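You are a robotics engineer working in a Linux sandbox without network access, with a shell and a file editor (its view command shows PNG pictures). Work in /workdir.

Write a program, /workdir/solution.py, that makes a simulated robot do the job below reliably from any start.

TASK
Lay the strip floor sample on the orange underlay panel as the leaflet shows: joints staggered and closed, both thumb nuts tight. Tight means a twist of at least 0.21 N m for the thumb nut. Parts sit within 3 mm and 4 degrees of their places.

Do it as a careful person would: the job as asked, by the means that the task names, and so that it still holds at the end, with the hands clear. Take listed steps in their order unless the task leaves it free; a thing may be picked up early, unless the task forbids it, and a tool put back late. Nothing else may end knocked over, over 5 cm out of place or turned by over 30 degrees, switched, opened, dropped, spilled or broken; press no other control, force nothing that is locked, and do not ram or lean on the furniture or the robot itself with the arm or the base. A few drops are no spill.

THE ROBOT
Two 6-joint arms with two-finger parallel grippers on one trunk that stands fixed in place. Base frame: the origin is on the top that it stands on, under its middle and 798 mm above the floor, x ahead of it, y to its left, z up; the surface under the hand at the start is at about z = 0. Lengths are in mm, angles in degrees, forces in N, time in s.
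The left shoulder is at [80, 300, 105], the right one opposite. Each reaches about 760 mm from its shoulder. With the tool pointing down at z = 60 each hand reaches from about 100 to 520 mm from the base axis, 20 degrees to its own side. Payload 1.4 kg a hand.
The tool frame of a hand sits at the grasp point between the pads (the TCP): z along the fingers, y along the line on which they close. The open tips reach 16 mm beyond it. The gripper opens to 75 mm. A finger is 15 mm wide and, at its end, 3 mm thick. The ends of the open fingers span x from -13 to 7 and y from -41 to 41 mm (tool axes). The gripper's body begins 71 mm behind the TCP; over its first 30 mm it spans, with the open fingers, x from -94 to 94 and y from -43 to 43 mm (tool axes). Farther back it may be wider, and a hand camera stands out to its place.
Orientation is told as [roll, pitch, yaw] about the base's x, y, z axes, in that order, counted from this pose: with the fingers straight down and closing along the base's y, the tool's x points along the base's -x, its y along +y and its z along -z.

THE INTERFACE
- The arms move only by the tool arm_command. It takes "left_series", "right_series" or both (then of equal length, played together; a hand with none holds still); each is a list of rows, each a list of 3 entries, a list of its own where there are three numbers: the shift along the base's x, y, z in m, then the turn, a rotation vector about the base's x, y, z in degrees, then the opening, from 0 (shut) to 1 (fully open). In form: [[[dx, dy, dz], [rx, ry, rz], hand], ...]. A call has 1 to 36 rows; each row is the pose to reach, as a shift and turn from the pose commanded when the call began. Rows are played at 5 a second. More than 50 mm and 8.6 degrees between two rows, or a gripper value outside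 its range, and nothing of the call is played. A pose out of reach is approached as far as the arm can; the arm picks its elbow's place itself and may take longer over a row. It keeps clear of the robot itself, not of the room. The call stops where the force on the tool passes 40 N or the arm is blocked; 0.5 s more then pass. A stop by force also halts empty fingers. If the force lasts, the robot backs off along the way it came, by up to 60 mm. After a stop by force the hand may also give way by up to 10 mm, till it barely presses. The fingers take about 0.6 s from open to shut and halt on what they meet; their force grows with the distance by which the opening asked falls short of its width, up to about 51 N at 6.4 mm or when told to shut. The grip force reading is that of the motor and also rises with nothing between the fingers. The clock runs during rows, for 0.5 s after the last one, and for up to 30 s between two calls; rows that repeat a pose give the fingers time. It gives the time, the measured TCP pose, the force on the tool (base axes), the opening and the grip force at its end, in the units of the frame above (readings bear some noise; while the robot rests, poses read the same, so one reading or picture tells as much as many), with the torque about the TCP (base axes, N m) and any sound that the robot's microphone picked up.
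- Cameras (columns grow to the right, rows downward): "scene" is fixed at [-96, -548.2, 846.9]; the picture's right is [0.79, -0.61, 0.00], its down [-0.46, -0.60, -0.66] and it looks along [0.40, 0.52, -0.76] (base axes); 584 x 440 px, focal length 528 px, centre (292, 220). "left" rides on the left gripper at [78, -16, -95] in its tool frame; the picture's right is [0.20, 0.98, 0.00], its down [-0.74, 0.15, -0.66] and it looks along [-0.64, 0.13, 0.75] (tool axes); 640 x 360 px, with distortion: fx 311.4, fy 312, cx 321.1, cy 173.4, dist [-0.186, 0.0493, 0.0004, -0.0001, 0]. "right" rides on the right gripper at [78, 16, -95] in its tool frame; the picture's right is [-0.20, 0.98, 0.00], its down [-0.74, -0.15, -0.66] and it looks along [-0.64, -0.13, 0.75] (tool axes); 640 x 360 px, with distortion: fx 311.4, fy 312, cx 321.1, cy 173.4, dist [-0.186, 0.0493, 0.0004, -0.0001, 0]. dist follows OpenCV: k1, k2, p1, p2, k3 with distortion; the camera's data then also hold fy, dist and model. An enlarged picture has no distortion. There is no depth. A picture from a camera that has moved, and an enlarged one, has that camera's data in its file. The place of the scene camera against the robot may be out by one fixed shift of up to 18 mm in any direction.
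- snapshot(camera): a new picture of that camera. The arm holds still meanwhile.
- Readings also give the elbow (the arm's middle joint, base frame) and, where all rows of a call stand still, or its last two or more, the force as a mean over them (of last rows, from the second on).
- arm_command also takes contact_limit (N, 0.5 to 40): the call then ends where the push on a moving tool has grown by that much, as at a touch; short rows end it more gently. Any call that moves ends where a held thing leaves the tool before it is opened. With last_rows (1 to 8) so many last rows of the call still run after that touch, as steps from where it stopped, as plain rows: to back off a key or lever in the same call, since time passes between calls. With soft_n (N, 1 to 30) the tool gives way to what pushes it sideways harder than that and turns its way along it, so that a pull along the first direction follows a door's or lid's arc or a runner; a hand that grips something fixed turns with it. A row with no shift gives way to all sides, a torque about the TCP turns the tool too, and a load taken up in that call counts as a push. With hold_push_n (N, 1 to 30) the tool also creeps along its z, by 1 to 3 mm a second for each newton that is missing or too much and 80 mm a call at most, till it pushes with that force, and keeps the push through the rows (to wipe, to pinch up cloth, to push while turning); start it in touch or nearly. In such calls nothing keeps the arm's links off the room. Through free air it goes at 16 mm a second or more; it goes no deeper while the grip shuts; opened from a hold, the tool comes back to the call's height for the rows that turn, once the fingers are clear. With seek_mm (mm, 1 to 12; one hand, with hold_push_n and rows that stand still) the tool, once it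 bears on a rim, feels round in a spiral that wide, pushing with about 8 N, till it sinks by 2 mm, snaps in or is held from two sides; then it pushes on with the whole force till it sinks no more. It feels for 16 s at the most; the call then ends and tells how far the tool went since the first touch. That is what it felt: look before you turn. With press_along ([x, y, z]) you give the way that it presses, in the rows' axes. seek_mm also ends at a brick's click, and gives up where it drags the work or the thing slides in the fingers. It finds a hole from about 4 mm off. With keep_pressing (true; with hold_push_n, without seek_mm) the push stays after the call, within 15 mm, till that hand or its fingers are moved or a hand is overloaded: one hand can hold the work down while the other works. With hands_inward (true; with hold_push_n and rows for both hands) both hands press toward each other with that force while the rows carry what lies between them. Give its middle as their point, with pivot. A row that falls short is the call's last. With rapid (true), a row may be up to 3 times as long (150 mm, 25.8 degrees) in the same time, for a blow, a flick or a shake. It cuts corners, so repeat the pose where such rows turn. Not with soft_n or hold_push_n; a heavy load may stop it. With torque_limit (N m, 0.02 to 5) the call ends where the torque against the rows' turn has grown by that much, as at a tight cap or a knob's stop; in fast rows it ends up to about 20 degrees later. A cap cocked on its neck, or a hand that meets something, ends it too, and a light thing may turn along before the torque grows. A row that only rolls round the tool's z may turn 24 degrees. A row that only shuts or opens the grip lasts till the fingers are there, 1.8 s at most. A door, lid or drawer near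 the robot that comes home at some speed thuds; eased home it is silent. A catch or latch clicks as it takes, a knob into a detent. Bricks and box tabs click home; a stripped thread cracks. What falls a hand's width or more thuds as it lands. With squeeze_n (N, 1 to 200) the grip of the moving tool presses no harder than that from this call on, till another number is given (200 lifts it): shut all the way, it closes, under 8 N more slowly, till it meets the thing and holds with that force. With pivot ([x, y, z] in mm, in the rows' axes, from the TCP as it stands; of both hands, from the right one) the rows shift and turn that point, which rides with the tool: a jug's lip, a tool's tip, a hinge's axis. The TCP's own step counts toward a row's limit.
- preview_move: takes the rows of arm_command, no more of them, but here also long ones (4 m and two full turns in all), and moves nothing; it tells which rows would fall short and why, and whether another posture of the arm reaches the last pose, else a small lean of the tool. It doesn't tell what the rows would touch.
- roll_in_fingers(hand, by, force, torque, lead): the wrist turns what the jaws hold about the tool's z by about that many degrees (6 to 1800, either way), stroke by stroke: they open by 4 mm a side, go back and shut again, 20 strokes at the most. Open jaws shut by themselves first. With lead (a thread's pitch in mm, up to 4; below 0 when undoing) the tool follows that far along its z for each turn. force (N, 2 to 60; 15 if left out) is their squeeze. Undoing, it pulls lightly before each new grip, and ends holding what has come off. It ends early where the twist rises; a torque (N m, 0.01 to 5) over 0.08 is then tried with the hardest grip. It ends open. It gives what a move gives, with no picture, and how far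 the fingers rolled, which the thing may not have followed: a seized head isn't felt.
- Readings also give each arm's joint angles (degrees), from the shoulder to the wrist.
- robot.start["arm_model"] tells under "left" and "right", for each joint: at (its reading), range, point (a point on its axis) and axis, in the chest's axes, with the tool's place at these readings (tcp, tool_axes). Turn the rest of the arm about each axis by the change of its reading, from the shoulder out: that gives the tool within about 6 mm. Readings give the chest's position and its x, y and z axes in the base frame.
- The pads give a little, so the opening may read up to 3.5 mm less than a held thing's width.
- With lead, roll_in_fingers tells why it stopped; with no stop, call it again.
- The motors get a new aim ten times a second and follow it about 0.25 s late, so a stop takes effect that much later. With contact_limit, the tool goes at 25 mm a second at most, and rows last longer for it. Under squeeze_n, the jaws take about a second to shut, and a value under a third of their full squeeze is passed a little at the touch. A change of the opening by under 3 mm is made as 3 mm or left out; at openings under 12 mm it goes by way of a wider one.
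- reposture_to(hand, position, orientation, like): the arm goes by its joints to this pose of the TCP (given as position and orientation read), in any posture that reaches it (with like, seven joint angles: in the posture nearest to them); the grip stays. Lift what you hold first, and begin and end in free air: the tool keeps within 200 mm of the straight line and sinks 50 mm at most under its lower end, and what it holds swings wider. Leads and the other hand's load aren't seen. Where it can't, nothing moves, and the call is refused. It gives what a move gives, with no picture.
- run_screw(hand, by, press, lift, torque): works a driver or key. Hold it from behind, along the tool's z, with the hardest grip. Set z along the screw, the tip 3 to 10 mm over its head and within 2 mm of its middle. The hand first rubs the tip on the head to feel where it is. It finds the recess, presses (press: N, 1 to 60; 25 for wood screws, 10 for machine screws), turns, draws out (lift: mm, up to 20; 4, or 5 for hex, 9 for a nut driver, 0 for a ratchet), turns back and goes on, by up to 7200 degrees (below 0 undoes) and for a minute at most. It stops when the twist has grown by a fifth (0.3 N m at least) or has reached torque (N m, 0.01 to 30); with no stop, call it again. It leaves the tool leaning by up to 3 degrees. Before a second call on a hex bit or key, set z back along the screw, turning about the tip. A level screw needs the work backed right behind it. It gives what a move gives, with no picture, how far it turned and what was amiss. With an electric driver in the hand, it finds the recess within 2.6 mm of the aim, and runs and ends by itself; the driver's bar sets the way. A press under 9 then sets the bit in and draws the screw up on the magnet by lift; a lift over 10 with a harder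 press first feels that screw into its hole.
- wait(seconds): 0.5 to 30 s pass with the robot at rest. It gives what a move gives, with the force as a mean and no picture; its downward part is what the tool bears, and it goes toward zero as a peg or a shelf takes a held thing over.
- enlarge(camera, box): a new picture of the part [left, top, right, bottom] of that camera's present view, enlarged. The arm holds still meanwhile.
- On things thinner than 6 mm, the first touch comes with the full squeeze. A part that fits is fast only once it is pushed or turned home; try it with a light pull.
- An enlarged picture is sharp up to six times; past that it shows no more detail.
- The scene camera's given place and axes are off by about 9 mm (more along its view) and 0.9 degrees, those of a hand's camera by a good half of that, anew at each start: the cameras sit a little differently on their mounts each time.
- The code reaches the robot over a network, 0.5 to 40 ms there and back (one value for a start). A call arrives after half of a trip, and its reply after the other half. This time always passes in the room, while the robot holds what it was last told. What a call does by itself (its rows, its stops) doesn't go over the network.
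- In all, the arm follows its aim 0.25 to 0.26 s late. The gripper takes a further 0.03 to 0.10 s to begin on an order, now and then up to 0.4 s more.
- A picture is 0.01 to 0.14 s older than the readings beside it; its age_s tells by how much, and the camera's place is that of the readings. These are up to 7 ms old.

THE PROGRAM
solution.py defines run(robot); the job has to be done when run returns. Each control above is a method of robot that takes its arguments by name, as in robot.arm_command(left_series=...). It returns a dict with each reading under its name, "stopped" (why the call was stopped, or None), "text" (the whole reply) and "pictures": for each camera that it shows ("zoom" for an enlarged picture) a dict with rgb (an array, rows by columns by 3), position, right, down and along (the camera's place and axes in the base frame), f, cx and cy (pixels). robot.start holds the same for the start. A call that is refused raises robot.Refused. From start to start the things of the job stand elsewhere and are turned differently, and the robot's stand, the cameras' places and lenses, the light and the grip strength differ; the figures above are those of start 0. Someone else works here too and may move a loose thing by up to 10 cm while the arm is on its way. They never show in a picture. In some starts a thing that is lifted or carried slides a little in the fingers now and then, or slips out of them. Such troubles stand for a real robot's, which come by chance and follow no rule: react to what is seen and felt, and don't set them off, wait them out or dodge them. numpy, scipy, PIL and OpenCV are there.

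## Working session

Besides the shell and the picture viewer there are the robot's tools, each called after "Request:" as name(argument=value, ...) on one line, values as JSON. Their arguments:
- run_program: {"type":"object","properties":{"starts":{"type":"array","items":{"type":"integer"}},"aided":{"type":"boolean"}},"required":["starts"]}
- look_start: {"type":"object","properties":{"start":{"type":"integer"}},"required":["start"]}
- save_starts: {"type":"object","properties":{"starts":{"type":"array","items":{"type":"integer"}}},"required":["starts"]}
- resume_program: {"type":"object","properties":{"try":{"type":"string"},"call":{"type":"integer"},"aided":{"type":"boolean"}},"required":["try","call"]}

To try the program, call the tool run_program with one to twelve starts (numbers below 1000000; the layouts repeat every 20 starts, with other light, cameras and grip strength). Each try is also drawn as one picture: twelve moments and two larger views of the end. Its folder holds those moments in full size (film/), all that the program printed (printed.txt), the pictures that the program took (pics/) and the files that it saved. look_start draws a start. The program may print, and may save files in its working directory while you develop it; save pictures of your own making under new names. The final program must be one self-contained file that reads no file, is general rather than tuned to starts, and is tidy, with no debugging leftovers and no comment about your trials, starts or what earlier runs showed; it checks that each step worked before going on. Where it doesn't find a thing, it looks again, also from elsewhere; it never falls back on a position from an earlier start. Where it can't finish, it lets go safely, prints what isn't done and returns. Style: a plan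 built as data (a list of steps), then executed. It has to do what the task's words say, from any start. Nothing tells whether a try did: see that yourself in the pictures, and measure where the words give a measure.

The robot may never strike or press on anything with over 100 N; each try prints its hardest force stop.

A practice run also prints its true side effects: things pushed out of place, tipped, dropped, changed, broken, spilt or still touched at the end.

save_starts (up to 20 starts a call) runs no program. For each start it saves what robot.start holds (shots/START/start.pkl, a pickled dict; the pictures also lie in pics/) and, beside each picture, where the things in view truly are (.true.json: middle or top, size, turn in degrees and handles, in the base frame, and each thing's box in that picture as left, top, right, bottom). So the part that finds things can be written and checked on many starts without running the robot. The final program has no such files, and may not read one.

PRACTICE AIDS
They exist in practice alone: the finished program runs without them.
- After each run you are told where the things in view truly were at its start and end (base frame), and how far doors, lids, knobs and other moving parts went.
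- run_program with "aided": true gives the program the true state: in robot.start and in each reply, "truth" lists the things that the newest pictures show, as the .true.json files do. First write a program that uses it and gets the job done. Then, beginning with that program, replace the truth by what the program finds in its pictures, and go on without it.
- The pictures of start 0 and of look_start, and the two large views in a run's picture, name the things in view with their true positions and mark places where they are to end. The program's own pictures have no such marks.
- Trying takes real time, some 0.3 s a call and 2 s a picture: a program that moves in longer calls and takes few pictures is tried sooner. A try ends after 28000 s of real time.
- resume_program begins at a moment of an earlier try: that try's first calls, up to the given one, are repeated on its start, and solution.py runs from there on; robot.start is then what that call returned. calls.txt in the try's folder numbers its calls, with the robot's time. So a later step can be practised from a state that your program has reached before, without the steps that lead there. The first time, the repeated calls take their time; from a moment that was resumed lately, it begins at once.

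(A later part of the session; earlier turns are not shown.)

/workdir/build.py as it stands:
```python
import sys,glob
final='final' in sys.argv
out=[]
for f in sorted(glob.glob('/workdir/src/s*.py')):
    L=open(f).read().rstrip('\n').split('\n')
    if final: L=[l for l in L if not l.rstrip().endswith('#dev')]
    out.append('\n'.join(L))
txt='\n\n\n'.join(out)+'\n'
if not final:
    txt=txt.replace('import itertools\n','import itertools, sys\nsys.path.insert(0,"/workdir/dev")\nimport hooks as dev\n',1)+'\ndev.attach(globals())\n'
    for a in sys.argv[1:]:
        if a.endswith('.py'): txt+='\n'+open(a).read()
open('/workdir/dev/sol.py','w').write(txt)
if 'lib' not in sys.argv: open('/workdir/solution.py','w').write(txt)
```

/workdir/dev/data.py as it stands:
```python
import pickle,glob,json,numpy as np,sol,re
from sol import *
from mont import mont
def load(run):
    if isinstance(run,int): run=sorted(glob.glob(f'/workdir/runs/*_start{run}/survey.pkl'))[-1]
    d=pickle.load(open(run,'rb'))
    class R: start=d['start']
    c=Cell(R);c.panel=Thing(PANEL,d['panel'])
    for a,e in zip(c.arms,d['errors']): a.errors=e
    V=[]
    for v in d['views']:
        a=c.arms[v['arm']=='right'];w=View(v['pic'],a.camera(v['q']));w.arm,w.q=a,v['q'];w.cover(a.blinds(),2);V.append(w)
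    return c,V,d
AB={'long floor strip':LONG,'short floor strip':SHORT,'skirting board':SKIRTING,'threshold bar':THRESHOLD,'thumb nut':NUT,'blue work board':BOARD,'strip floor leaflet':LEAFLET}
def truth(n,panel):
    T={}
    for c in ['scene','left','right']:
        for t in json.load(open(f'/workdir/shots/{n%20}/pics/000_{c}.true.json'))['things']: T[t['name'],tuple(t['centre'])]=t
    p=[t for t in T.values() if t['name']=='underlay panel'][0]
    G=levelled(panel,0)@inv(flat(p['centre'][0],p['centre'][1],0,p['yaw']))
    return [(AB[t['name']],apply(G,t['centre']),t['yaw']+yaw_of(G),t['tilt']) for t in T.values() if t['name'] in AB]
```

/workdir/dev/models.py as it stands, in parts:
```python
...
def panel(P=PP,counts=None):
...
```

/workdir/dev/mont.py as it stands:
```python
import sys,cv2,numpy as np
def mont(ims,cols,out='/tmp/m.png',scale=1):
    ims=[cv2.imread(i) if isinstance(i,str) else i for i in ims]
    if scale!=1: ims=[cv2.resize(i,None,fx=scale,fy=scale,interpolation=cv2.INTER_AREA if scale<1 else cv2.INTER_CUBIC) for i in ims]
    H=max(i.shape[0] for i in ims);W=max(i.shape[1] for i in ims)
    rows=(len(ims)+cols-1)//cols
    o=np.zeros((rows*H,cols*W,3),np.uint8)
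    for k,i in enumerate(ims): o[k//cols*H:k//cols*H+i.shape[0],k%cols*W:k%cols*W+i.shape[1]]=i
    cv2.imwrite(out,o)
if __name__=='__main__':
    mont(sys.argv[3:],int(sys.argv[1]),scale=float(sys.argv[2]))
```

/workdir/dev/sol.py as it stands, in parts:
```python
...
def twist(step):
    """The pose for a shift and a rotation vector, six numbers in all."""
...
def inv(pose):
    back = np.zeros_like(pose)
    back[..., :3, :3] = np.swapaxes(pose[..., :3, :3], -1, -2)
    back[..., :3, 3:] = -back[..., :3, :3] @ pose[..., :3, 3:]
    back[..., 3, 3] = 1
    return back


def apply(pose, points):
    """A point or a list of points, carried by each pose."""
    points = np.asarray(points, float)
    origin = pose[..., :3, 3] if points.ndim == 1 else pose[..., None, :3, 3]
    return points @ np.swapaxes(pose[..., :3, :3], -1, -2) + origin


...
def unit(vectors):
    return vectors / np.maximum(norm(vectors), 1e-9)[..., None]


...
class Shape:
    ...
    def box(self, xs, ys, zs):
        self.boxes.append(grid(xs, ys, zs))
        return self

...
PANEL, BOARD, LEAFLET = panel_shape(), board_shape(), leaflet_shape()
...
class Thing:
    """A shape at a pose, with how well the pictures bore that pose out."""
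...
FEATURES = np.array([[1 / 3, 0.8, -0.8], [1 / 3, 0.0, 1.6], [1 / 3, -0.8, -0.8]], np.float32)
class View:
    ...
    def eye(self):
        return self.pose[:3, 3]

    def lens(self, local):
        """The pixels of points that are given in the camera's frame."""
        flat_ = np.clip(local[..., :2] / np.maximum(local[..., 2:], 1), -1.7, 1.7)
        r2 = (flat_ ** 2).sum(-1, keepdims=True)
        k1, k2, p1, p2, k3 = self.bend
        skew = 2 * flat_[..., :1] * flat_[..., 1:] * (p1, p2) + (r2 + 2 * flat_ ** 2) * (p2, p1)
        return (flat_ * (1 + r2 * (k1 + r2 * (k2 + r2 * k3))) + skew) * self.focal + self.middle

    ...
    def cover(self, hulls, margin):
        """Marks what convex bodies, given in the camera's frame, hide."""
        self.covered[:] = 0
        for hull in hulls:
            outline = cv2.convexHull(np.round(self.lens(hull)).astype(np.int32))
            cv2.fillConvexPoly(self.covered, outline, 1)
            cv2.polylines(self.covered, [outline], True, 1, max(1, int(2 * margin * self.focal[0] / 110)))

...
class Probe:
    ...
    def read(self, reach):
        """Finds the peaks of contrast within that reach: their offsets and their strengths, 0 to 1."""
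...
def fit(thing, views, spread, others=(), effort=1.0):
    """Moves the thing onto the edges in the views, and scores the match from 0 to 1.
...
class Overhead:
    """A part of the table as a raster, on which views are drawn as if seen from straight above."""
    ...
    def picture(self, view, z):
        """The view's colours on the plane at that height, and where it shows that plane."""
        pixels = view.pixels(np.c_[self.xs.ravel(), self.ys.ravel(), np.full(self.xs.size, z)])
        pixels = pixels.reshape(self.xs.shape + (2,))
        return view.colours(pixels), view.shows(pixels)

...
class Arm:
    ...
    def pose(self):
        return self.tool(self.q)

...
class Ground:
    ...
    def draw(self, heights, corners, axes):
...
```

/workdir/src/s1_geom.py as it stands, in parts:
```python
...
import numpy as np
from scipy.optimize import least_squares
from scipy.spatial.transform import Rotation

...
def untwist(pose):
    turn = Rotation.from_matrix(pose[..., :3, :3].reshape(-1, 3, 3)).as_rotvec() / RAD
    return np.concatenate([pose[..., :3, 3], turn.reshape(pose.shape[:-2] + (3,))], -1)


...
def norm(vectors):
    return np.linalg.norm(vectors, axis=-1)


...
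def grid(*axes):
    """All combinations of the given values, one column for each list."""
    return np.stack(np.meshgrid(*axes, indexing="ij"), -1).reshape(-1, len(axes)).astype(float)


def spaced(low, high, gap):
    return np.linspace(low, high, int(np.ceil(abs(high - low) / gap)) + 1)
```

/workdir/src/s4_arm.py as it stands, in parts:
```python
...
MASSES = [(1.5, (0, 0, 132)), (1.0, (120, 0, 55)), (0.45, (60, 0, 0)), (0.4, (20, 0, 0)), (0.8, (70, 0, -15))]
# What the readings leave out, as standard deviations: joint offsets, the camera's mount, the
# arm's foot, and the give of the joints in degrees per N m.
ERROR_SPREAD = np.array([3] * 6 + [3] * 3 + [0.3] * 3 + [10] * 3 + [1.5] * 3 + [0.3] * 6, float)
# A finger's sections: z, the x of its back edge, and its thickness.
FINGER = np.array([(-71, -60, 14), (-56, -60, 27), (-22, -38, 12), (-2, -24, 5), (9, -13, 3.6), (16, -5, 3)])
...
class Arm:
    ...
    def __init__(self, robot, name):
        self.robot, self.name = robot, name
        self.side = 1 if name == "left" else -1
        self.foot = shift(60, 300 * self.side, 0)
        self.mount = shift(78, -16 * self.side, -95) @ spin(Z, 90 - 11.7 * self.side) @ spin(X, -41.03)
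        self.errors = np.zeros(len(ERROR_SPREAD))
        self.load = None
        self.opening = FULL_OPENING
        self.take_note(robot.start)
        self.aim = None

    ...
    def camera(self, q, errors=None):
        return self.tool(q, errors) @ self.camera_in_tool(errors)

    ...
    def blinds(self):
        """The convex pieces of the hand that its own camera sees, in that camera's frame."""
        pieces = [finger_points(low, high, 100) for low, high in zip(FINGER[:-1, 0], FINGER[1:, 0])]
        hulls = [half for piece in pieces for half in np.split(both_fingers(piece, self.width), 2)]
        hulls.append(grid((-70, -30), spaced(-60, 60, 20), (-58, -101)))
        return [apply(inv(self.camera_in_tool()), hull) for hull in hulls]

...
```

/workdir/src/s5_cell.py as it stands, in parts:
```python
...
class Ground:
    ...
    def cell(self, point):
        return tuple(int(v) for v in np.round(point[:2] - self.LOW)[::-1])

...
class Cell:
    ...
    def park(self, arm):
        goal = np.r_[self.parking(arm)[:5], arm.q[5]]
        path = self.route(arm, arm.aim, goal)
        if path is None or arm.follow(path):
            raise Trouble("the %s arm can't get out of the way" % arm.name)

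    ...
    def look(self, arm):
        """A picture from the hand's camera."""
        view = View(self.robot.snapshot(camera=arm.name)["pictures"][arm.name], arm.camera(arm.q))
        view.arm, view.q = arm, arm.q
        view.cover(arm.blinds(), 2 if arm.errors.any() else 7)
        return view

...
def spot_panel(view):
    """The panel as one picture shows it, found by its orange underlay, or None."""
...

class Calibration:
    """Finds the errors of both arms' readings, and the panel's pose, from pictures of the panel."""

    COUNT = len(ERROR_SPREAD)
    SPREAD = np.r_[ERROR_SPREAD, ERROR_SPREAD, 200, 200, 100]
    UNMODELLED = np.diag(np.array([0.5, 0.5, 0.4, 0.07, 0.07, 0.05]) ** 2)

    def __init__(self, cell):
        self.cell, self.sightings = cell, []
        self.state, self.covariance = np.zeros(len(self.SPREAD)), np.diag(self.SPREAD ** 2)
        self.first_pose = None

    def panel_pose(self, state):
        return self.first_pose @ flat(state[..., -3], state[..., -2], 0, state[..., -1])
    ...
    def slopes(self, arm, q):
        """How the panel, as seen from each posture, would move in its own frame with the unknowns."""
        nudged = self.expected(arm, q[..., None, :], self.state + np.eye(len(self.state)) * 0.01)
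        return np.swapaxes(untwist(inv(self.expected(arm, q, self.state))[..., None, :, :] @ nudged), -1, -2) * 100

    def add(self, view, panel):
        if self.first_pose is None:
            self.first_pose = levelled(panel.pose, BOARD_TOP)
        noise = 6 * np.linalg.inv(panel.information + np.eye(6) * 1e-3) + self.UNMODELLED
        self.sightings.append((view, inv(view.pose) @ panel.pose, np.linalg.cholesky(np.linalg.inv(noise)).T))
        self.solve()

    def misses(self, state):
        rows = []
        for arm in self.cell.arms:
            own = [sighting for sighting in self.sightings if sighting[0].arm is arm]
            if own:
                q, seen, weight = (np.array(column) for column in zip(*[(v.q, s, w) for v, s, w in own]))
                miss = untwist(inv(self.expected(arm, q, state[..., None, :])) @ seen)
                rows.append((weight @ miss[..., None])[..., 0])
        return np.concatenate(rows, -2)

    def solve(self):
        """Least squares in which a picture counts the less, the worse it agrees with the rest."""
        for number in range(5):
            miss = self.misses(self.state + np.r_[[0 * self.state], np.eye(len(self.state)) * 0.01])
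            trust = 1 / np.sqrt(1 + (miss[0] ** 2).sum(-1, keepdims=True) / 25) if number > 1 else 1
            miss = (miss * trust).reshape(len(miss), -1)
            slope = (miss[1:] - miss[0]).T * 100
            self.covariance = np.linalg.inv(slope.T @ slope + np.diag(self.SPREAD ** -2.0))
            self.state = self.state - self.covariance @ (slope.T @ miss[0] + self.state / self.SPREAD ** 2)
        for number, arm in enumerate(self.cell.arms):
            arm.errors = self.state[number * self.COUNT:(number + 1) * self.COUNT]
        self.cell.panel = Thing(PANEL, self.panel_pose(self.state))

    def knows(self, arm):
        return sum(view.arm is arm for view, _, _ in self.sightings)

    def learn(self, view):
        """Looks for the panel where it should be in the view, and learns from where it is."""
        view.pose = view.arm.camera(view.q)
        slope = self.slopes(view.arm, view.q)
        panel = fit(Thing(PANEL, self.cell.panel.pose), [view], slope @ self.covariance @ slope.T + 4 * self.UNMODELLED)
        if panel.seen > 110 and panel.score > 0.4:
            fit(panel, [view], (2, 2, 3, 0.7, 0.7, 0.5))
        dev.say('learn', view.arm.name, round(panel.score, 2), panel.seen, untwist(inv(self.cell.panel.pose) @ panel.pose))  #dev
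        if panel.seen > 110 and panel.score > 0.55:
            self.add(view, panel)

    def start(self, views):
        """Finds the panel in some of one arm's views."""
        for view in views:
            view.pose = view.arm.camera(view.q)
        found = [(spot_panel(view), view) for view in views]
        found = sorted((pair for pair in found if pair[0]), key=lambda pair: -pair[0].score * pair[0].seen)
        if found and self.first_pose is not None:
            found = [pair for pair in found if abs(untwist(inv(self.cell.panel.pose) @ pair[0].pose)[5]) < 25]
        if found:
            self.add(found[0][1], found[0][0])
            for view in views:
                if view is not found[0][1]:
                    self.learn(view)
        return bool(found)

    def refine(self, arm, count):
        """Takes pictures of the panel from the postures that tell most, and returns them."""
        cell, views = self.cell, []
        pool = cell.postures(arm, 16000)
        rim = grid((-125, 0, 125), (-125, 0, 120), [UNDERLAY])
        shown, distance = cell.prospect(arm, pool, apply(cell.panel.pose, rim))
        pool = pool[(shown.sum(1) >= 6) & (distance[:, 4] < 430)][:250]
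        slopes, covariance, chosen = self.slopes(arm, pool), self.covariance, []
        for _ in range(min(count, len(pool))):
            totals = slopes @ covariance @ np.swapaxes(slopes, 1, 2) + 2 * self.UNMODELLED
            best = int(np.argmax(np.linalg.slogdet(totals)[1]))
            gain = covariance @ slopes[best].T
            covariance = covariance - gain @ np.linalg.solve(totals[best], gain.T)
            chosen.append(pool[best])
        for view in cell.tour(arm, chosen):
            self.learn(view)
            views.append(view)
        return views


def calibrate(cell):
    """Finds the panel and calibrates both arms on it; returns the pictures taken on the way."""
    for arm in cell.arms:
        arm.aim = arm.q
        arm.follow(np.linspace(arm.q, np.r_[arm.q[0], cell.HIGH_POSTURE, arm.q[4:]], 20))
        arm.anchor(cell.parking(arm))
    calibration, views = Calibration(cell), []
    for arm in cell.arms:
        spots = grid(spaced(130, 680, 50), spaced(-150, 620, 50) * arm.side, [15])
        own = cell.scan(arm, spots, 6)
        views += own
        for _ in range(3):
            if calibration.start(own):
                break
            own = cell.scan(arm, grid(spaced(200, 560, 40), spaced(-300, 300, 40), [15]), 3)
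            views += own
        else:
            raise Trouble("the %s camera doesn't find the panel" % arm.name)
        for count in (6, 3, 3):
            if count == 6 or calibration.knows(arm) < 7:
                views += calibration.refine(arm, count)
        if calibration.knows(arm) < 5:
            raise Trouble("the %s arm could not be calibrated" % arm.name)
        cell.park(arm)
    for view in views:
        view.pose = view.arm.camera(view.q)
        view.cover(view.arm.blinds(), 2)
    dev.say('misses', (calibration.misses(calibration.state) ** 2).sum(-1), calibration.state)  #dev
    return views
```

```bash
cd /workdir/src; export OMP_NUM_THREADS=1 OPENBLAS_NUM_THREADS=1; python3 - <<'E'
s=open('s4_arm.py').read()
s=s.replace('''# What the readings leave out, as standard deviations: joint offsets, the camera's mount, the
# arm's foot, and the give of the joints in degrees per N m.
ERROR_SPREAD = np.array([3] * 6 + [3] * 3 + [0.3] * 3 + [10] * 3 + [1.5] * 3 + [0.3] * 6, float)
''','''# What the readings leave out, as usual values and standard deviations: the joints' offsets, the
# camera's mount, the arm's foot, and the give of the joints in degrees per N m.
USUAL_ERRORS = np.array([0] * 12 + [0, 0, 0, 0, -1, 0] + [0, 0, 0, 0.25, 0.45, 0])
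ERROR_SPREAD = np.array([2, 1.2, 1.2, 3, 2.5, 3] + [3.5, 3.5, 5.5, 0.35, 0.35, 0.35] + [4, 4, 4, 0.4, 0.5, 0.3]
                        + [0.01, 0.07, 0.1, 0.15, 0.15, 0.2])
''')
s=s.replace("self.errors = np.zeros(len(ERROR_SPREAD))","self.errors, self.calibrated = USUAL_ERRORS, False")
open('s4_arm.py','w').write(s)
s=open('s5_cell.py').read()
s=s.replace("2 if arm.errors.any() else 7","2 if arm.calibrated else 6")
s=s.replace("""    UNMODELLED = np.diag(np.array([0.5, 0.5, 0.4, 0.07, 0.07, 0.05]) ** 2)""","""    USUAL = np.r_[USUAL_ERRORS, USUAL_ERRORS, 0, 0, 0]
    UNMODELLED = np.diag(np.array([0.6, 0.6, 0.5, 0.15, 0.15, 0.1]) ** 2)""")
s=s.replace("self.state, self.covariance = np.zeros(len(self.SPREAD)), np.diag","self.state, self.covariance = self.USUAL, np.diag")
s=s.replace("noise = 6 * np","noise = 2 * np")
s=s.replace("self.state = self.state - self.covariance @ (slope.T @ miss[0] + self.state / self.SPREAD ** 2)","self.state = self.state - self.covariance @ (slope.T @ miss[0] + (self.state - self.USUAL) / self.SPREAD ** 2)")
s=s.replace("""        self.sightings.append((view, inv(view.pose) @ panel.pose, np.linalg.cholesky(np.linalg.inv(noise)).T))
""","""        self.sightings = [sighting for sighting in self.sightings if sighting[0] is not view]
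        self.sightings.append((view, inv(view.pose) @ panel.pose, np.linalg.cholesky(np.linalg.inv(noise)).T))
""")
s=s.replace("""        cell.park(arm)
    for view in views:
        view.pose = view.arm.camera(view.q)
        view.cover(view.arm.blinds(), 2)
""","""        arm.calibrated = True
        cell.park(arm)
    for view in views:
        view.cover(view.arm.blinds(), 2)
        calibration.learn(view)
    for view in views:
        view.pose = view.arm.camera(view.q)
""")
open('s5_cell.py','w').write(s)
E
cd ..; python3 build.py lib; cd dev; cat > recal.py <<'E'
from data import *
import os;os.chdir('/tmp')
for n in range(100,116):
    f=sorted(glob.glob(f'/workdir/runs/*_start{n}/survey.pkl'))[-1]
    c,V,d=load(f);c.panel=None
    cal=Calibration(c)
    for a in c.arms:
        a.errors=USUAL_ERRORS
        own=[v for v in V if v.arm is a]
        for v in own: v.cover(a.blinds(),6)
        assert cal.start(own[:6])
        for v in own[6:]: cal.learn(v)
    for v in V: v.cover(v.arm.blinds(),2);cal.learn(v)
    m=(cal.misses(cal.state)**2).sum(-1);print(n,len(m),m.mean().round(1),m.max().round(1),end=' | ')
    d['errors']=[a.errors for a in c.arms];d['panel']=c.panel.pose;pickle.dump(d,open(f,'wb'))
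E
python3 recal.py; cat > d1.py <<'E'
from data import *
import time
def maps(V,oh,zs):
    best=0
    for z in zs:
        E=0;W=0.3
        for v in V:
            col,sh=oh.picture(v,z);F=col@FEATURES
            dist=np.hypot(np.hypot(oh.xs-v.eye[0],oh.ys-v.eye[1]),v.eye[2]-z)
            w=cv2.erode(sh.astype(np.uint8),np.ones((3,3)))*((v.eye[2]-z)/dist)**2*(400/dist)**2
            gx=cv2.Sobel(F,-1,1,0)/4;gy=cv2.Sobel(F,-1,0,1)/4
            t=((gx*gx-gy*gy).sum(2)+2j*(gx*gy).sum(2))/(F[...,0]+25)**2
            E=E+w*t/(abs(t)+.15**2);W=W+w
        E=E/W;best=np.where(abs(E)>abs(best),E,best)
    return best
ims=[]
for n in(101,114):
    c,V,d=load(n);oh=Overhead((80,-700),(740,520),2);t=time.time()
    E=maps(V,oh,(18,22.5,27,32));print(time.time()-t)
    C=0;W=1e-6
    for v in V:
        col,sh=oh.picture(v,22);dist=np.hypot(np.hypot(oh.xs-v.eye[0],oh.ys-v.eye[1]),v.eye[2]);w=(sh*(v.eye[2]/dist)**6)[...,None]
        C=C+w*col/(col.sum(2,keepdims=True)+30);W=W+w
    ims+=[np.clip((C/W)[...,::-1]*420,0,255).astype(np.uint8).transpose(1,0,2),cv2.cvtColor(np.clip(abs(E.T)*280,0,255).astype(np.uint8),8)]
mont(ims,2)
E
python3 d1.py
```

```text
100 23 3.9 10.3 | 101 23 3.1 8.0 | 102 22 4.6 13.9 | 103 23 3.6 11.3 | 104 23 3.9 12.8 | 105 23 3.7 9.6 | 106 23 4.3 10.9 | 107 23 3.9 12.2 | 108 23 3.9 12.0 | 109 23 3.8 12.0 | 110 23 3.9 12.8 | 111 22 4.3 9.5 | 112 19 21.8 147.3 | 113 22 3.7 8.8 | 114 23 3.6 9.1 | 115 23 4.9 16.4 | 4.175764083862305
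3.8640341758728027
```

View /tmp/m.png

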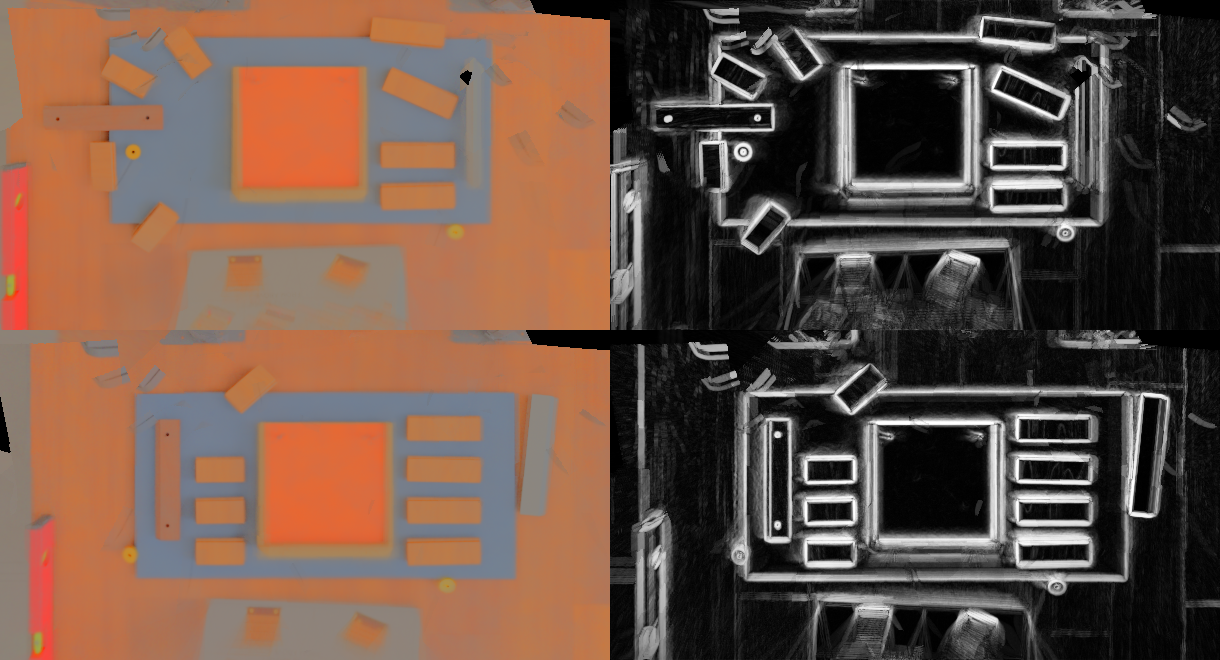

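```bash
cd /workdir/dev; export OMP_NUM_THREADS=1 OPENBLAS_NUM_THREADS=1; cat > c4.py <<'E'
from data import *
dev.say=lambda *a: print(*a)
c,V,d=load(112);c.panel=None
cal=Calibration(c)
for a in c.arms:
    a.errors=USUAL_ERRORS
    own=[v for v in V if v.arm is a]
    for v in own: v.cover(a.blinds(),6)
    dev.say=(lambda *a: print(*a)) if a.side<0 else (lambda *a:0)
    assert cal.start(own[:6])
    for v in own[6:]: cal.learn(v)
print(c.arms[1].errors)
ims=[]
for (v,Zs,w),m in zip(cal.sightings,(cal.misses(cal.state)**2).sum(-1)):
    if v.arm.side<0: print(V.index(v),m.round(1),end='; ')
v,Zs,w=[s for s in cal.sightings if s[0].arm.side<0][0]
ims=[dev.draw(v,[Thing(PANEL,v.pose@Zs)])]
v,Zs,w=[s for s in cal.sightings if s[0].arm.side<0][1]
ims+=[dev.draw(v,[Thing(PANEL,v.pose@Zs)])]
mont(ims,2)
E
python3 c4.py | sed 's/np.float64//g'
```

```text
spot 0.39 555 -470 24 [((0.23), 119), ((0.22), 154), ((0.19), 156), ((0.19), 151)]
spot 0.33 545 -455 28 [((0.18), 377), ((0.18), 335), ((0.17), 330), ((0.16), 305)]
spot 0.45 520 -475 12 [((0.22), 328), ((0.21), 335), ((0.21), 319), ((0.18), 316)]
spot 0.37 470 -480 0 [((0.31), 326), ((0.3), 349), ((0.28), 365), ((0.25), 269)]
spot 0.83 440 25 84 [((0.86), 237), ((0.72), 317), ((0.63), 295), ((0.59), 331)]
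spot 0.37 420 -20 84 [((0.79), 331), ((0.58), 307), ((0.56), 383), ((0.55), 362)]
learn right 0.46 87 [11.9   1.47  9.5  -0.63 -2.01 -0.61]
learn right 0.64 324 [26.05 -0.83  4.02 -0.11 -3.09 -0.5 ]
learn right 0.68 163 [ 5.44 -4.67 -0.49 -0.64 -2.59 -0.04]
learn right 0.87 79 [ 2.77 -0.28  0.37 -0.47 -1.18  0.3 ]
learn right 0.76 243 [ -1.53  -6.61 -10.86   1.96  -1.     0.23]
learn right 0.89 301 [ 3.58 -7.23 -7.81  1.45 -0.87  0.37]
learn right 0.87 230 [ -1.68  -3.75 -10.55   0.82  -0.02  -0.43]
learn right 0.84 220 [ 4.74 -4.24 -8.73 -0.51 -0.13  0.31]
learn right 0.41 151 [ 0.71  5.34 -6.79  0.48  1.65 -0.03]
learn right 0.38 307 [-5.    2.76 -3.95  0.25  2.13 -0.53]
learn right 0.23 235 [-6.22  6.46 -5.92  1.03  0.79  0.13]
[  2.3    0.69  -1.28  -3.09  -0.36  -5.18  -1.79 -12.72  -9.12   0.61   0.    -0.06  -1.63  -5.56  -5.98  -0.58  -0.58   0.05   0.     0.07  -0.19   0.43   0.51   0.01]
17 572.0; 13 17.0; 14 3.8; 16 94.7; 18 7.0; 19 2.8; 20 72.2; 
```

View /tmp/m.png

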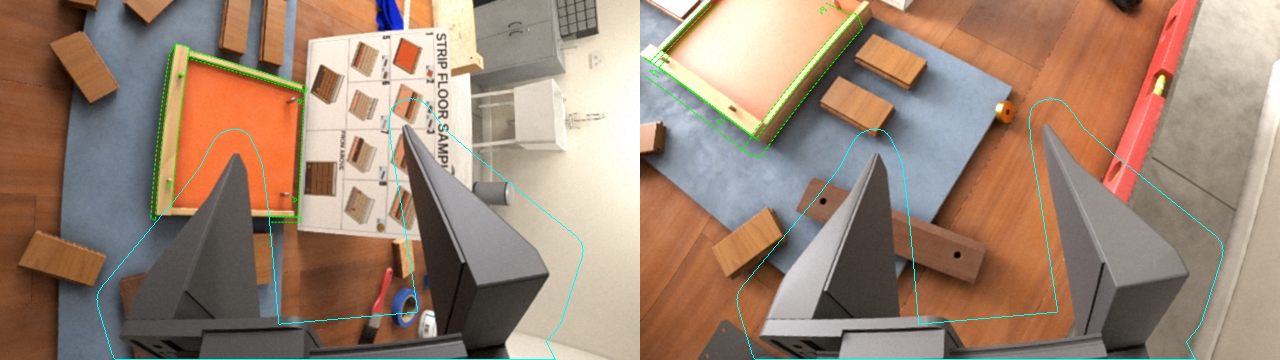

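```bash
cd /workdir/src; export OMP_NUM_THREADS=1 OPENBLAS_NUM_THREADS=1; python3 - <<'E'
s=open('s5_cell.py').read()
a=s.index("    def learn(self, view):");b=s.index("    def refine(self, arm, count):")
s=s[:a]+'''    def learn(self, view):
        """Looks for the panel where it should be in the view, and learns from where it is."""
        view.pose = view.arm.camera(view.q)
        slope = self.slopes(view.arm, view.q)
        spread = 1.5 * slope @ self.covariance @ slope.T + 4 * self.UNMODELLED
        panel = fit(Thing(PANEL, self.cell.panel.pose), [view], spread, effort=1.5)
        if panel.seen > 110 and panel.score > 0.4:
            fit(panel, [view], (3, 3, 4, 0.9, 0.9, 0.6))
        dev.say('learn', view.arm.name, round(panel.score, 2), panel.seen, untwist(inv(self.cell.panel.pose) @ panel.pose))  #dev
        if panel.seen > 110 and panel.score > 0.62:
            self.add(view, panel)

    def weed(self):
        """Forgets the pictures that disagree with the rest."""
        self.sightings.sort(key=lambda sighting: self.cell.arms.index(sighting.view.arm))
        misses = (self.misses(self.state) ** 2).sum(-1)
        if misses.max() > 40 and len(misses) > 1:
            del self.sightings[int(misses.argmax())]
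            self.solve()
            self.weed()

    def start(self, views):
        """Finds the panel in some of one arm's views, beginning with the view that most others bear out."""
        for view in views:
            view.pose = view.arm.camera(view.q)
        found = [(spot_panel(view), view, view.pose) for view in views]
        found = sorted((entry for entry in found if entry[0]), key=lambda entry: -entry[0].score)
        if self.sightings:
            found = [entry for entry in found if abs(untwist(inv(self.cell.panel.pose) @ entry[0].pose)[5]) < 25]
        before, outcomes = (self.sightings, self.state, self.first_pose), []
        for panel, first, pose in found[:3]:
            self.sightings, self.state, self.first_pose = before
            first.pose = pose
            self.add(first, panel)
            for view in sorted(views, key=lambda view: norm(view.q - first.q))[1:]:
                self.learn(view)
            self.weed()
            merit = sum(sighting.score - 0.6 for sighting in self.sightings)
            outcomes.append((merit, self.sightings, self.state, self.first_pose))
        if outcomes:
            _, self.sightings, self.state, self.first_pose = max(outcomes, key=lambda outcome: outcome[0])
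            self.solve()
        return bool(outcomes)

'''+s[b:]
s=s.replace('''        self.sightings = [sighting for sighting in self.sightings if sighting[0] is not view]
        self.sightings.append((view, inv(view.pose) @ panel.pose, np.linalg.cholesky(np.linalg.inv(noise)).T))
''','''        new = Sighting(view, inv(view.pose) @ panel.pose, np.linalg.cholesky(np.linalg.inv(noise)).T, panel.score)
        self.sightings = [sighting for sighting in self.sightings if sighting.view is not view] + [new]
''')
s=s.replace('''            own = [sighting for sighting in self.sightings if sighting[0].arm is arm]
            if own:
                q, seen, weight = (np.array(column) for column in zip(*[(v.q, s, w) for v, s, w in own]))
''','''            own = [(entry.view.q, entry.pose, entry.weight) for entry in self.sightings if entry.view.arm is arm]
            if own:
                q, seen, weight = (np.array(column) for column in zip(*own))
''')
s=s.replace("return sum(view.arm is arm for view, _, _ in self.sightings)","return sum(sighting.view.arm is arm for sighting in self.sightings)")
s=s.replace('''class Calibration:''','''Sighting = collections.namedtuple("Sighting", "view pose weight score")


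class Calibration:''')
s=s.replace('''            self.learn(view)
            views.append(view)
''','''            self.learn(view)
            self.weed()
            views.append(view)
''')
s=s.replace('''        calibration.learn(view)
    for view in views:''','''        calibration.learn(view)
    calibration.weed()
    for view in views:''')
open('s5_cell.py','w').write(s)
s=open('s1_geom.py').read()
s=s.replace("import itertools\n","import collections\nimport itertools\n").replace("from scipy.optimize import least_squares\n","")
open('s1_geom.py','w').write(s)
s=open('s4_arm.py').read()
s=s.replace("hulls.append(grid((-70, -30), spaced(-60, 60, 20), (-58, -101)))","hulls += [grid((-70, -5), (y, y + 22), (-56, -101)) for y in np.arange(-66, 66, 22)]")
open('s4_arm.py','w').write(s)
E
cd ..; python3 build.py lib; cd dev; sed -i 's/for v in own\[6:\]: cal.learn(v)/for v in own[6:]: cal.learn(v);cal.weed()/; s/^    m=(cal/    cal.weed();m=(cal/' recal.py; time python3 recal.py; python3 - <<'E'
from data import *
ims=[]
for n,k in((112,3),(112,15),(101,2),(114,14)):
    c,V,d=load(n);ims.append(dev.draw(V[k],[c.panel])[150:])
mont(ims,2)
E
```

```text
100 23 4.1 10.5 | 101 23 3.3 8.0 | 102 22 5.0 15.5 | 103 23 3.6 11.3 | 104 23 4.2 16.2 | 105 23 3.7 10.0 | 106 23 4.6 16.2 | 107 23 4.0 13.0 | 108 23 4.2 12.2 | 109 23 3.8 12.2 | 110 23 3.9 13.1 | 111 22 4.7 13.5 | 112 21 8.1 31.6 | 113 22 3.8 9.8 | 114 23 3.6 9.3 | 115 23 4.9 16.8 | 
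real	2m9.026s
user	2m7.842s
sys	0m1.007s
```

View /tmp/m.png

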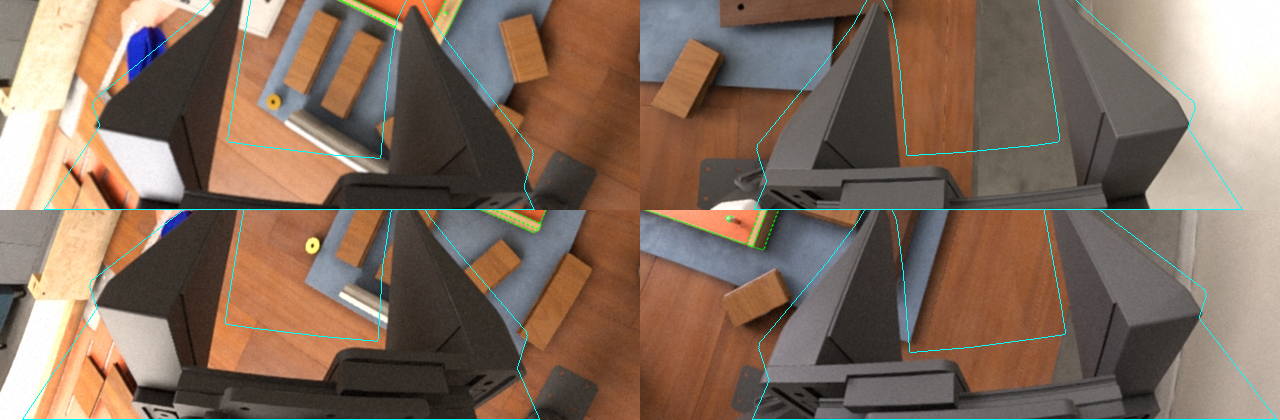

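```bash
cd /workdir/dev; export OMP_NUM_THREADS=1 OPENBLAS_NUM_THREADS=1; python3 - <<'E'
from data import *
c,V,d=load(112)
print([a.errors for a in c.arms]);ims=[]
for k,v in enumerate(V):
    p=fit(Thing(PANEL,c.panel.pose),[v],(3,3,4,.9,.9,.6),effort=2)
    if k>11: print(k,round(p.score,2),p.seen,untwist(inv(c.panel.pose)@p.pose))
    if k in(16,17,20,21): ims.append(dev.draw(v,[c.panel]))
mont(ims,2)
E
```

```text
[array([ 2.91,  0.55, -0.  ,  2.75, -0.32, -0.13, -2.33, -2.39, -4.51,  0.06, -0.52, -0.38,  2.17,  0.02, -3.4 ,  0.16, -1.2 ,  0.07,  0.  ,  0.03,  0.04,  0.21,  0.45, -0.04]), array([ 2.86,  0.34, -0.88, -4.74,  0.08, -5.51,  1.01, -2.8 , -5.29, -0.26, -0.21, -0.32, -2.17, -0.04,  5.98, -0.63, -0.07,  0.06,  0.  ,  0.02,  0.09,  0.17,  0.39, -0.06])]
12 0.9 70 [ 1.3   0.51  1.72 -0.03 -0.7  -0.01]
13 0.87 262 [ 3.39 -0.25 -2.9  -0.25 -0.68 -0.22]
14 0.86 157 [ 1.88 -3.7  -1.45 -1.79 -0.99 -1.11]
15 0.95 79 [ 1.24 -0.68 -0.54 -0.08 -0.72  0.  ]
16 0.85 237 [ 1.56  0.46  0.7   0.   -2.46  0.11]
17 0.86 351 [ 0.48 -0.28 -1.16 -0.28  0.02  0.13]
18 0.9 314 [-0.97  0.08  0.51  0.09  0.16 -0.05]
19 0.86 263 [ 1.09  0.61  0.06 -0.06  0.07  0.14]
20 0.85 240 [-1.73 -2.23 -1.67 -0.47 -0.11  0.25]
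21 0.92 164 [ 1.87  0.84  0.05 -0.1  -0.02  0.03]
22 0.89 338 [-0.41 -0.65 -0.15 -0.07 -0.02 -0.1 ]
23 0.81 265 [-0.53  0.3   0.1   0.2  -0.06 -0.09]
```

View /tmp/m.png

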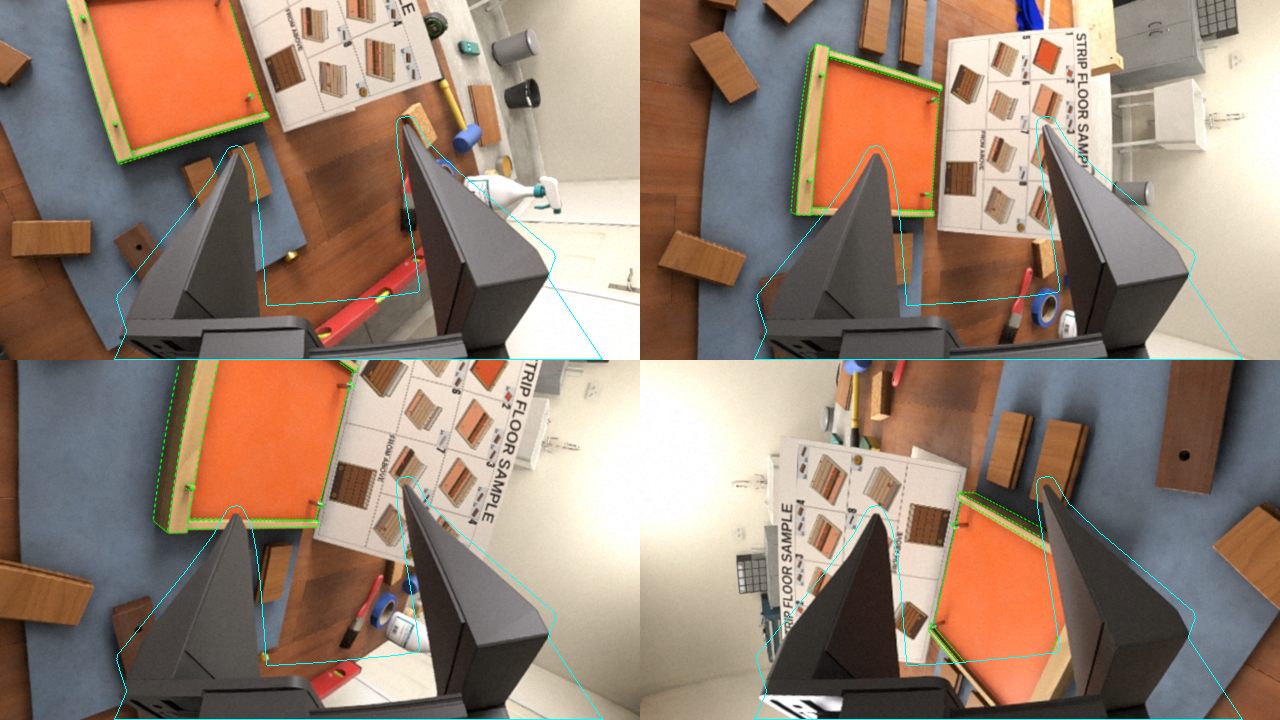

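```bash
cd /workdir/dev; export OMP_NUM_THREADS=1 OPENBLAS_NUM_THREADS=1; python3 - <<'E'
from data import *
c,V,d=load(112);ims=[]
for k,box in((16,(60,0,290,180)),(17,(120,35,350,225)),(20,(130,0,360,190))):
    v=V[k];p=fit(Thing(PANEL,c.panel.pose),[v],(3,3,4,.9,.9,.6),effort=2)
    im=dev.draw(v,[p],scale=2,cover=False);ims.append(im[box[1]*2:box[3]*2,box[0]*2:box[2]*2])
    print(np.sqrt(np.diag(np.linalg.inv(p.information))))
mont(ims,3)
E
```

```text
[0.24 0.27 0.98 0.34 0.36 0.07]
[0.15 0.21 0.47 0.13 0.22 0.06]
[0.18 0.39 0.5  0.13 0.15 0.08]
```

View /tmp/m.png

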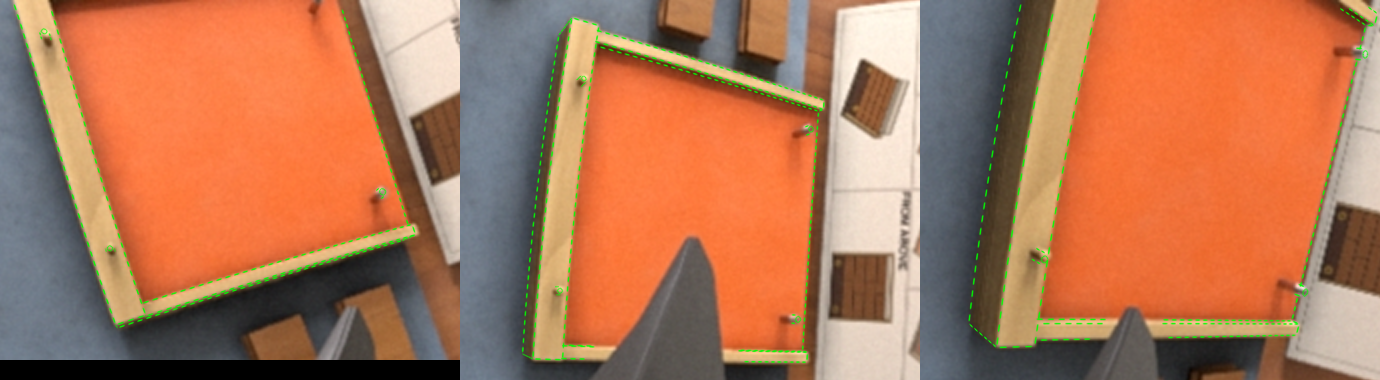

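```bash
cd /workdir/dev; export OMP_NUM_THREADS=1 OPENBLAS_NUM_THREADS=1; cat > f1.py <<'E'
from data import *
from scipy.optimize import least_squares
S=[]
for n in range(100,116):
    c,V,d=load(n)
    for a in c.arms:
        vs=[v for v in V if v.arm is a];g=[]
        for v in vs:
            I=np.log(v.rgb.astype(np.float32)+25);g.append(np.sqrt((cv2.Sobel(I,-1,1,0)**2+cv2.Sobel(I,-1,0,1)**2).sum(2)))
        S.append(dict(G=np.median(g,0),v=vs[0],mount=a.mount,e=a.errors[6:12].copy(),e0=a.errors[6:12].copy()))
P=np.array([(7,2.2,15.5),(7,4.4,0),(7,23,-48)]);Q=np.array([(-5,0,16),(-13,0,9),(-24,0,-2),(-38,0,-22),(-52,0,-48)],float)
def samples(P,Q):
    A=np.r_[P[:-1],Q[:-1]];B=np.r_[P[1:],Q[1:]];f=np.linspace(.12,.88,8)[:,None,None]
    p=(A+(B-A)*f).reshape(-1,3);t=np.tile(unit(B-A),(8,1))
    p=p+(0,74.9/2,0);return np.r_[p,p*(1,-1,1)],np.r_[t,t*(1,-1,1)]
def unpack(x): return x[:9].reshape(3,3),np.c_[x[9:14],np.zeros(5),Q[:,2]]
x=np.r_[P.ravel(),Q[:,0]];x0=x.copy()
for it,R in enumerate((6,4,3,2,2)):
    p,t=samples(*unpack(x));obs=[]
    for s in S:
        Ci=inv(s['mount']@twist(s['e']));uv=s['v'].lens(apply(Ci,p));n=unit(s['v'].lens(apply(Ci,p+t*.1))-uv)[:,::-1]*(1,-1)
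        o=np.arange(-R,R+.01,.1);g=cv2.remap(s['G'].astype(np.float32),(uv[:,None]+n[:,None]*o[:,None]).astype(np.float32),None,cv2.INTER_CUBIC)
        j=g.argmax(1);ok=(j>0)&(j<len(o)-1)&(uv[:,1]<310);obs.append((uv+n*o[j][:,None],n,ok))
    U,N,OK=[np.array(a) for a in zip(*obs)];MO=np.array([s['mount'] for s in S]);E0=np.array([s['e0'] for s in S])
    def res(y,parts=False):
        p,_=samples(*unpack(y[:14]));e=y[14:].reshape(-1,6)
        r=((S[0]['v'].lens(apply(inv(MO@twist(e)),p))-U)*N).sum(-1)*OK
        if parts: return r
        return np.r_[r.ravel()/.6,((e-E0)/(1,1,1,.2,.2,.2)).ravel(),(y[:14]-x0)/3]
    y=least_squares(res,np.r_[x,np.ravel([s['e'] for s in S])],loss='soft_l1',max_nfev=15).x;x=y[:14]
    for s,e in zip(S,y[14:].reshape(-1,6)): s['e']=e
    r=res(y,True);print(it,np.abs(r[OK]).mean(),OK.mean())
print(*unpack(x));dE=np.array([s['e']-s['e0'] for s in S]);print(dE.mean(0),dE.std(0));print(dE[24:26])
print(np.abs(r).reshape(32,2,8,6).mean((0,2)))
ims=[]
for s in(S[0],S[25]):
    im=cv2.resize(cv2.cvtColor(np.clip(s['G']*100,0,255).astype(np.uint8),8),None,fx=2,fy=2)
    for u in s['v'].lens(apply(inv(s['mount']@twist(s['e'])),p)): cv2.circle(im,tuple((u*2+1).astype(int)),2,(0,0,255),-1)
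    ims.append(im[220:660,140:1160])
mont(ims,1)
E
python3 f1.py
```

```text
0 0.2818291739543976 0.94140625
1 0.19946666585509326 0.9609375
2 0.1952317148185549 0.9625651041666666
3 0.19452385843371048 0.962890625
4 0.19601255648277666 0.9622395833333334
[[  6.98   1.97  15.46]
 [  8.93   6.01 -15.57]
 [ 11.84  16.81 -48.7 ]] [[ -3.52   0.    16.  ]
 [-10.28   0.     9.  ]
 [-19.04   0.    -2.  ]
 [-32.19   0.   -22.  ]
 [-48.09   0.   -48.  ]]
[-0.14  0.14  0.09  0.05  0.03  0.09] [0.39 0.64 0.63 0.15 0.1  0.8 ]
[[ 0.26  1.14  0.61  0.38  0.01 -0.72]
 [-0.44  1.48 -0.99  0.2   0.18  1.01]]
[[0.24 0.18 0.18 0.22 0.17 0.22]
 [0.2  0.16 0.18 0.18 0.16 0.18]]
```

View /tmp/m.png

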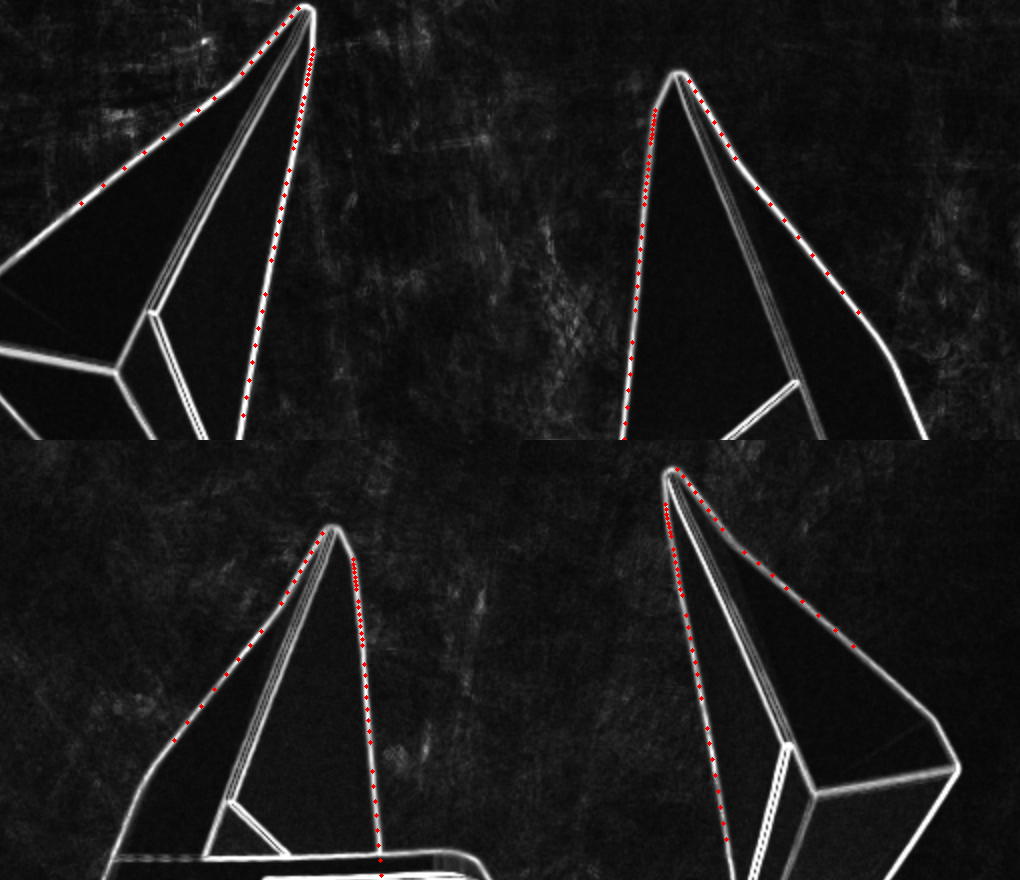

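```bash
cd /workdir/dev; export OMP_NUM_THREADS=1 OPENBLAS_NUM_THREADS=1; cat >> f1.py <<'E'
for k in(0,1): print(dE[k::2].mean(0),dE[k::2].std(0),np.array([s['e0'] for s in S])[k::2].mean(0))
E
python3 f1.py | tail -2
python3 - <<'E'
s=open('f1.py').read()
s=s.replace("(7,4.4,0),(7,23,-48)","(7,5.5,-14),(7,19,-48)").replace("(y[:14]-x0)/3]","(y[:14]-x0)/3]").replace("r.ravel()/.6,((e-E0)/(1,1,1,.2,.2,.2))","r.ravel()/2,((e-E0)/(.6,.6,.6,.15,.15,.15))")
open('f2.py','w').write(s)
E
python3 f2.py | tail -16
```

```text
[ 0.06  0.02  0.02  0.05 -0.04 -0.69] [0.34 0.59 0.53 0.14 0.06 0.16] [-0.57  0.95  1.38 -0.07 -0.08 -0.07]
[-0.35  0.25  0.17  0.05  0.11  0.87] [0.32 0.67 0.71 0.16 0.08 0.18] [ 0.13  0.51 -3.74 -0.01  0.07  0.03]
3 0.35935655153060087 0.9615885416666666
4 0.3615457250291396 0.9622395833333334
[[  7.33   1.67  15.43]
 [  7.98   6.52 -14.23]
 [  8.94  19.55 -47.74]] [[ -2.74   0.    16.  ]
 [-10.15   0.     9.  ]
 [-18.88   0.    -2.  ]
 [-32.74   0.   -22.  ]
 [-47.2    0.   -48.  ]]
[-0.07  0.05  0.09  0.02 -0.    0.07] [0.28 0.32 0.42 0.03 0.03 0.26]
[[ 0.37  0.4   0.47  0.    0.02 -0.2 ]
 [-0.21  0.7  -0.53 -0.03  0.01  0.42]]
[[0.22 0.17 0.37 0.4  0.24 0.76]
 [0.2  0.18 0.33 0.37 0.25 0.7 ]]
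[ 0.13 -0.02  0.01  0.02 -0.   -0.17] [0.21 0.29 0.35 0.02 0.03 0.07] [-0.57  0.95  1.38 -0.07 -0.08 -0.07]
[-0.27  0.13  0.18  0.01  0.    0.32] [0.18 0.34 0.46 0.03 0.02 0.12] [ 0.13  0.51 -3.74 -0.01  0.07  0.03]
```

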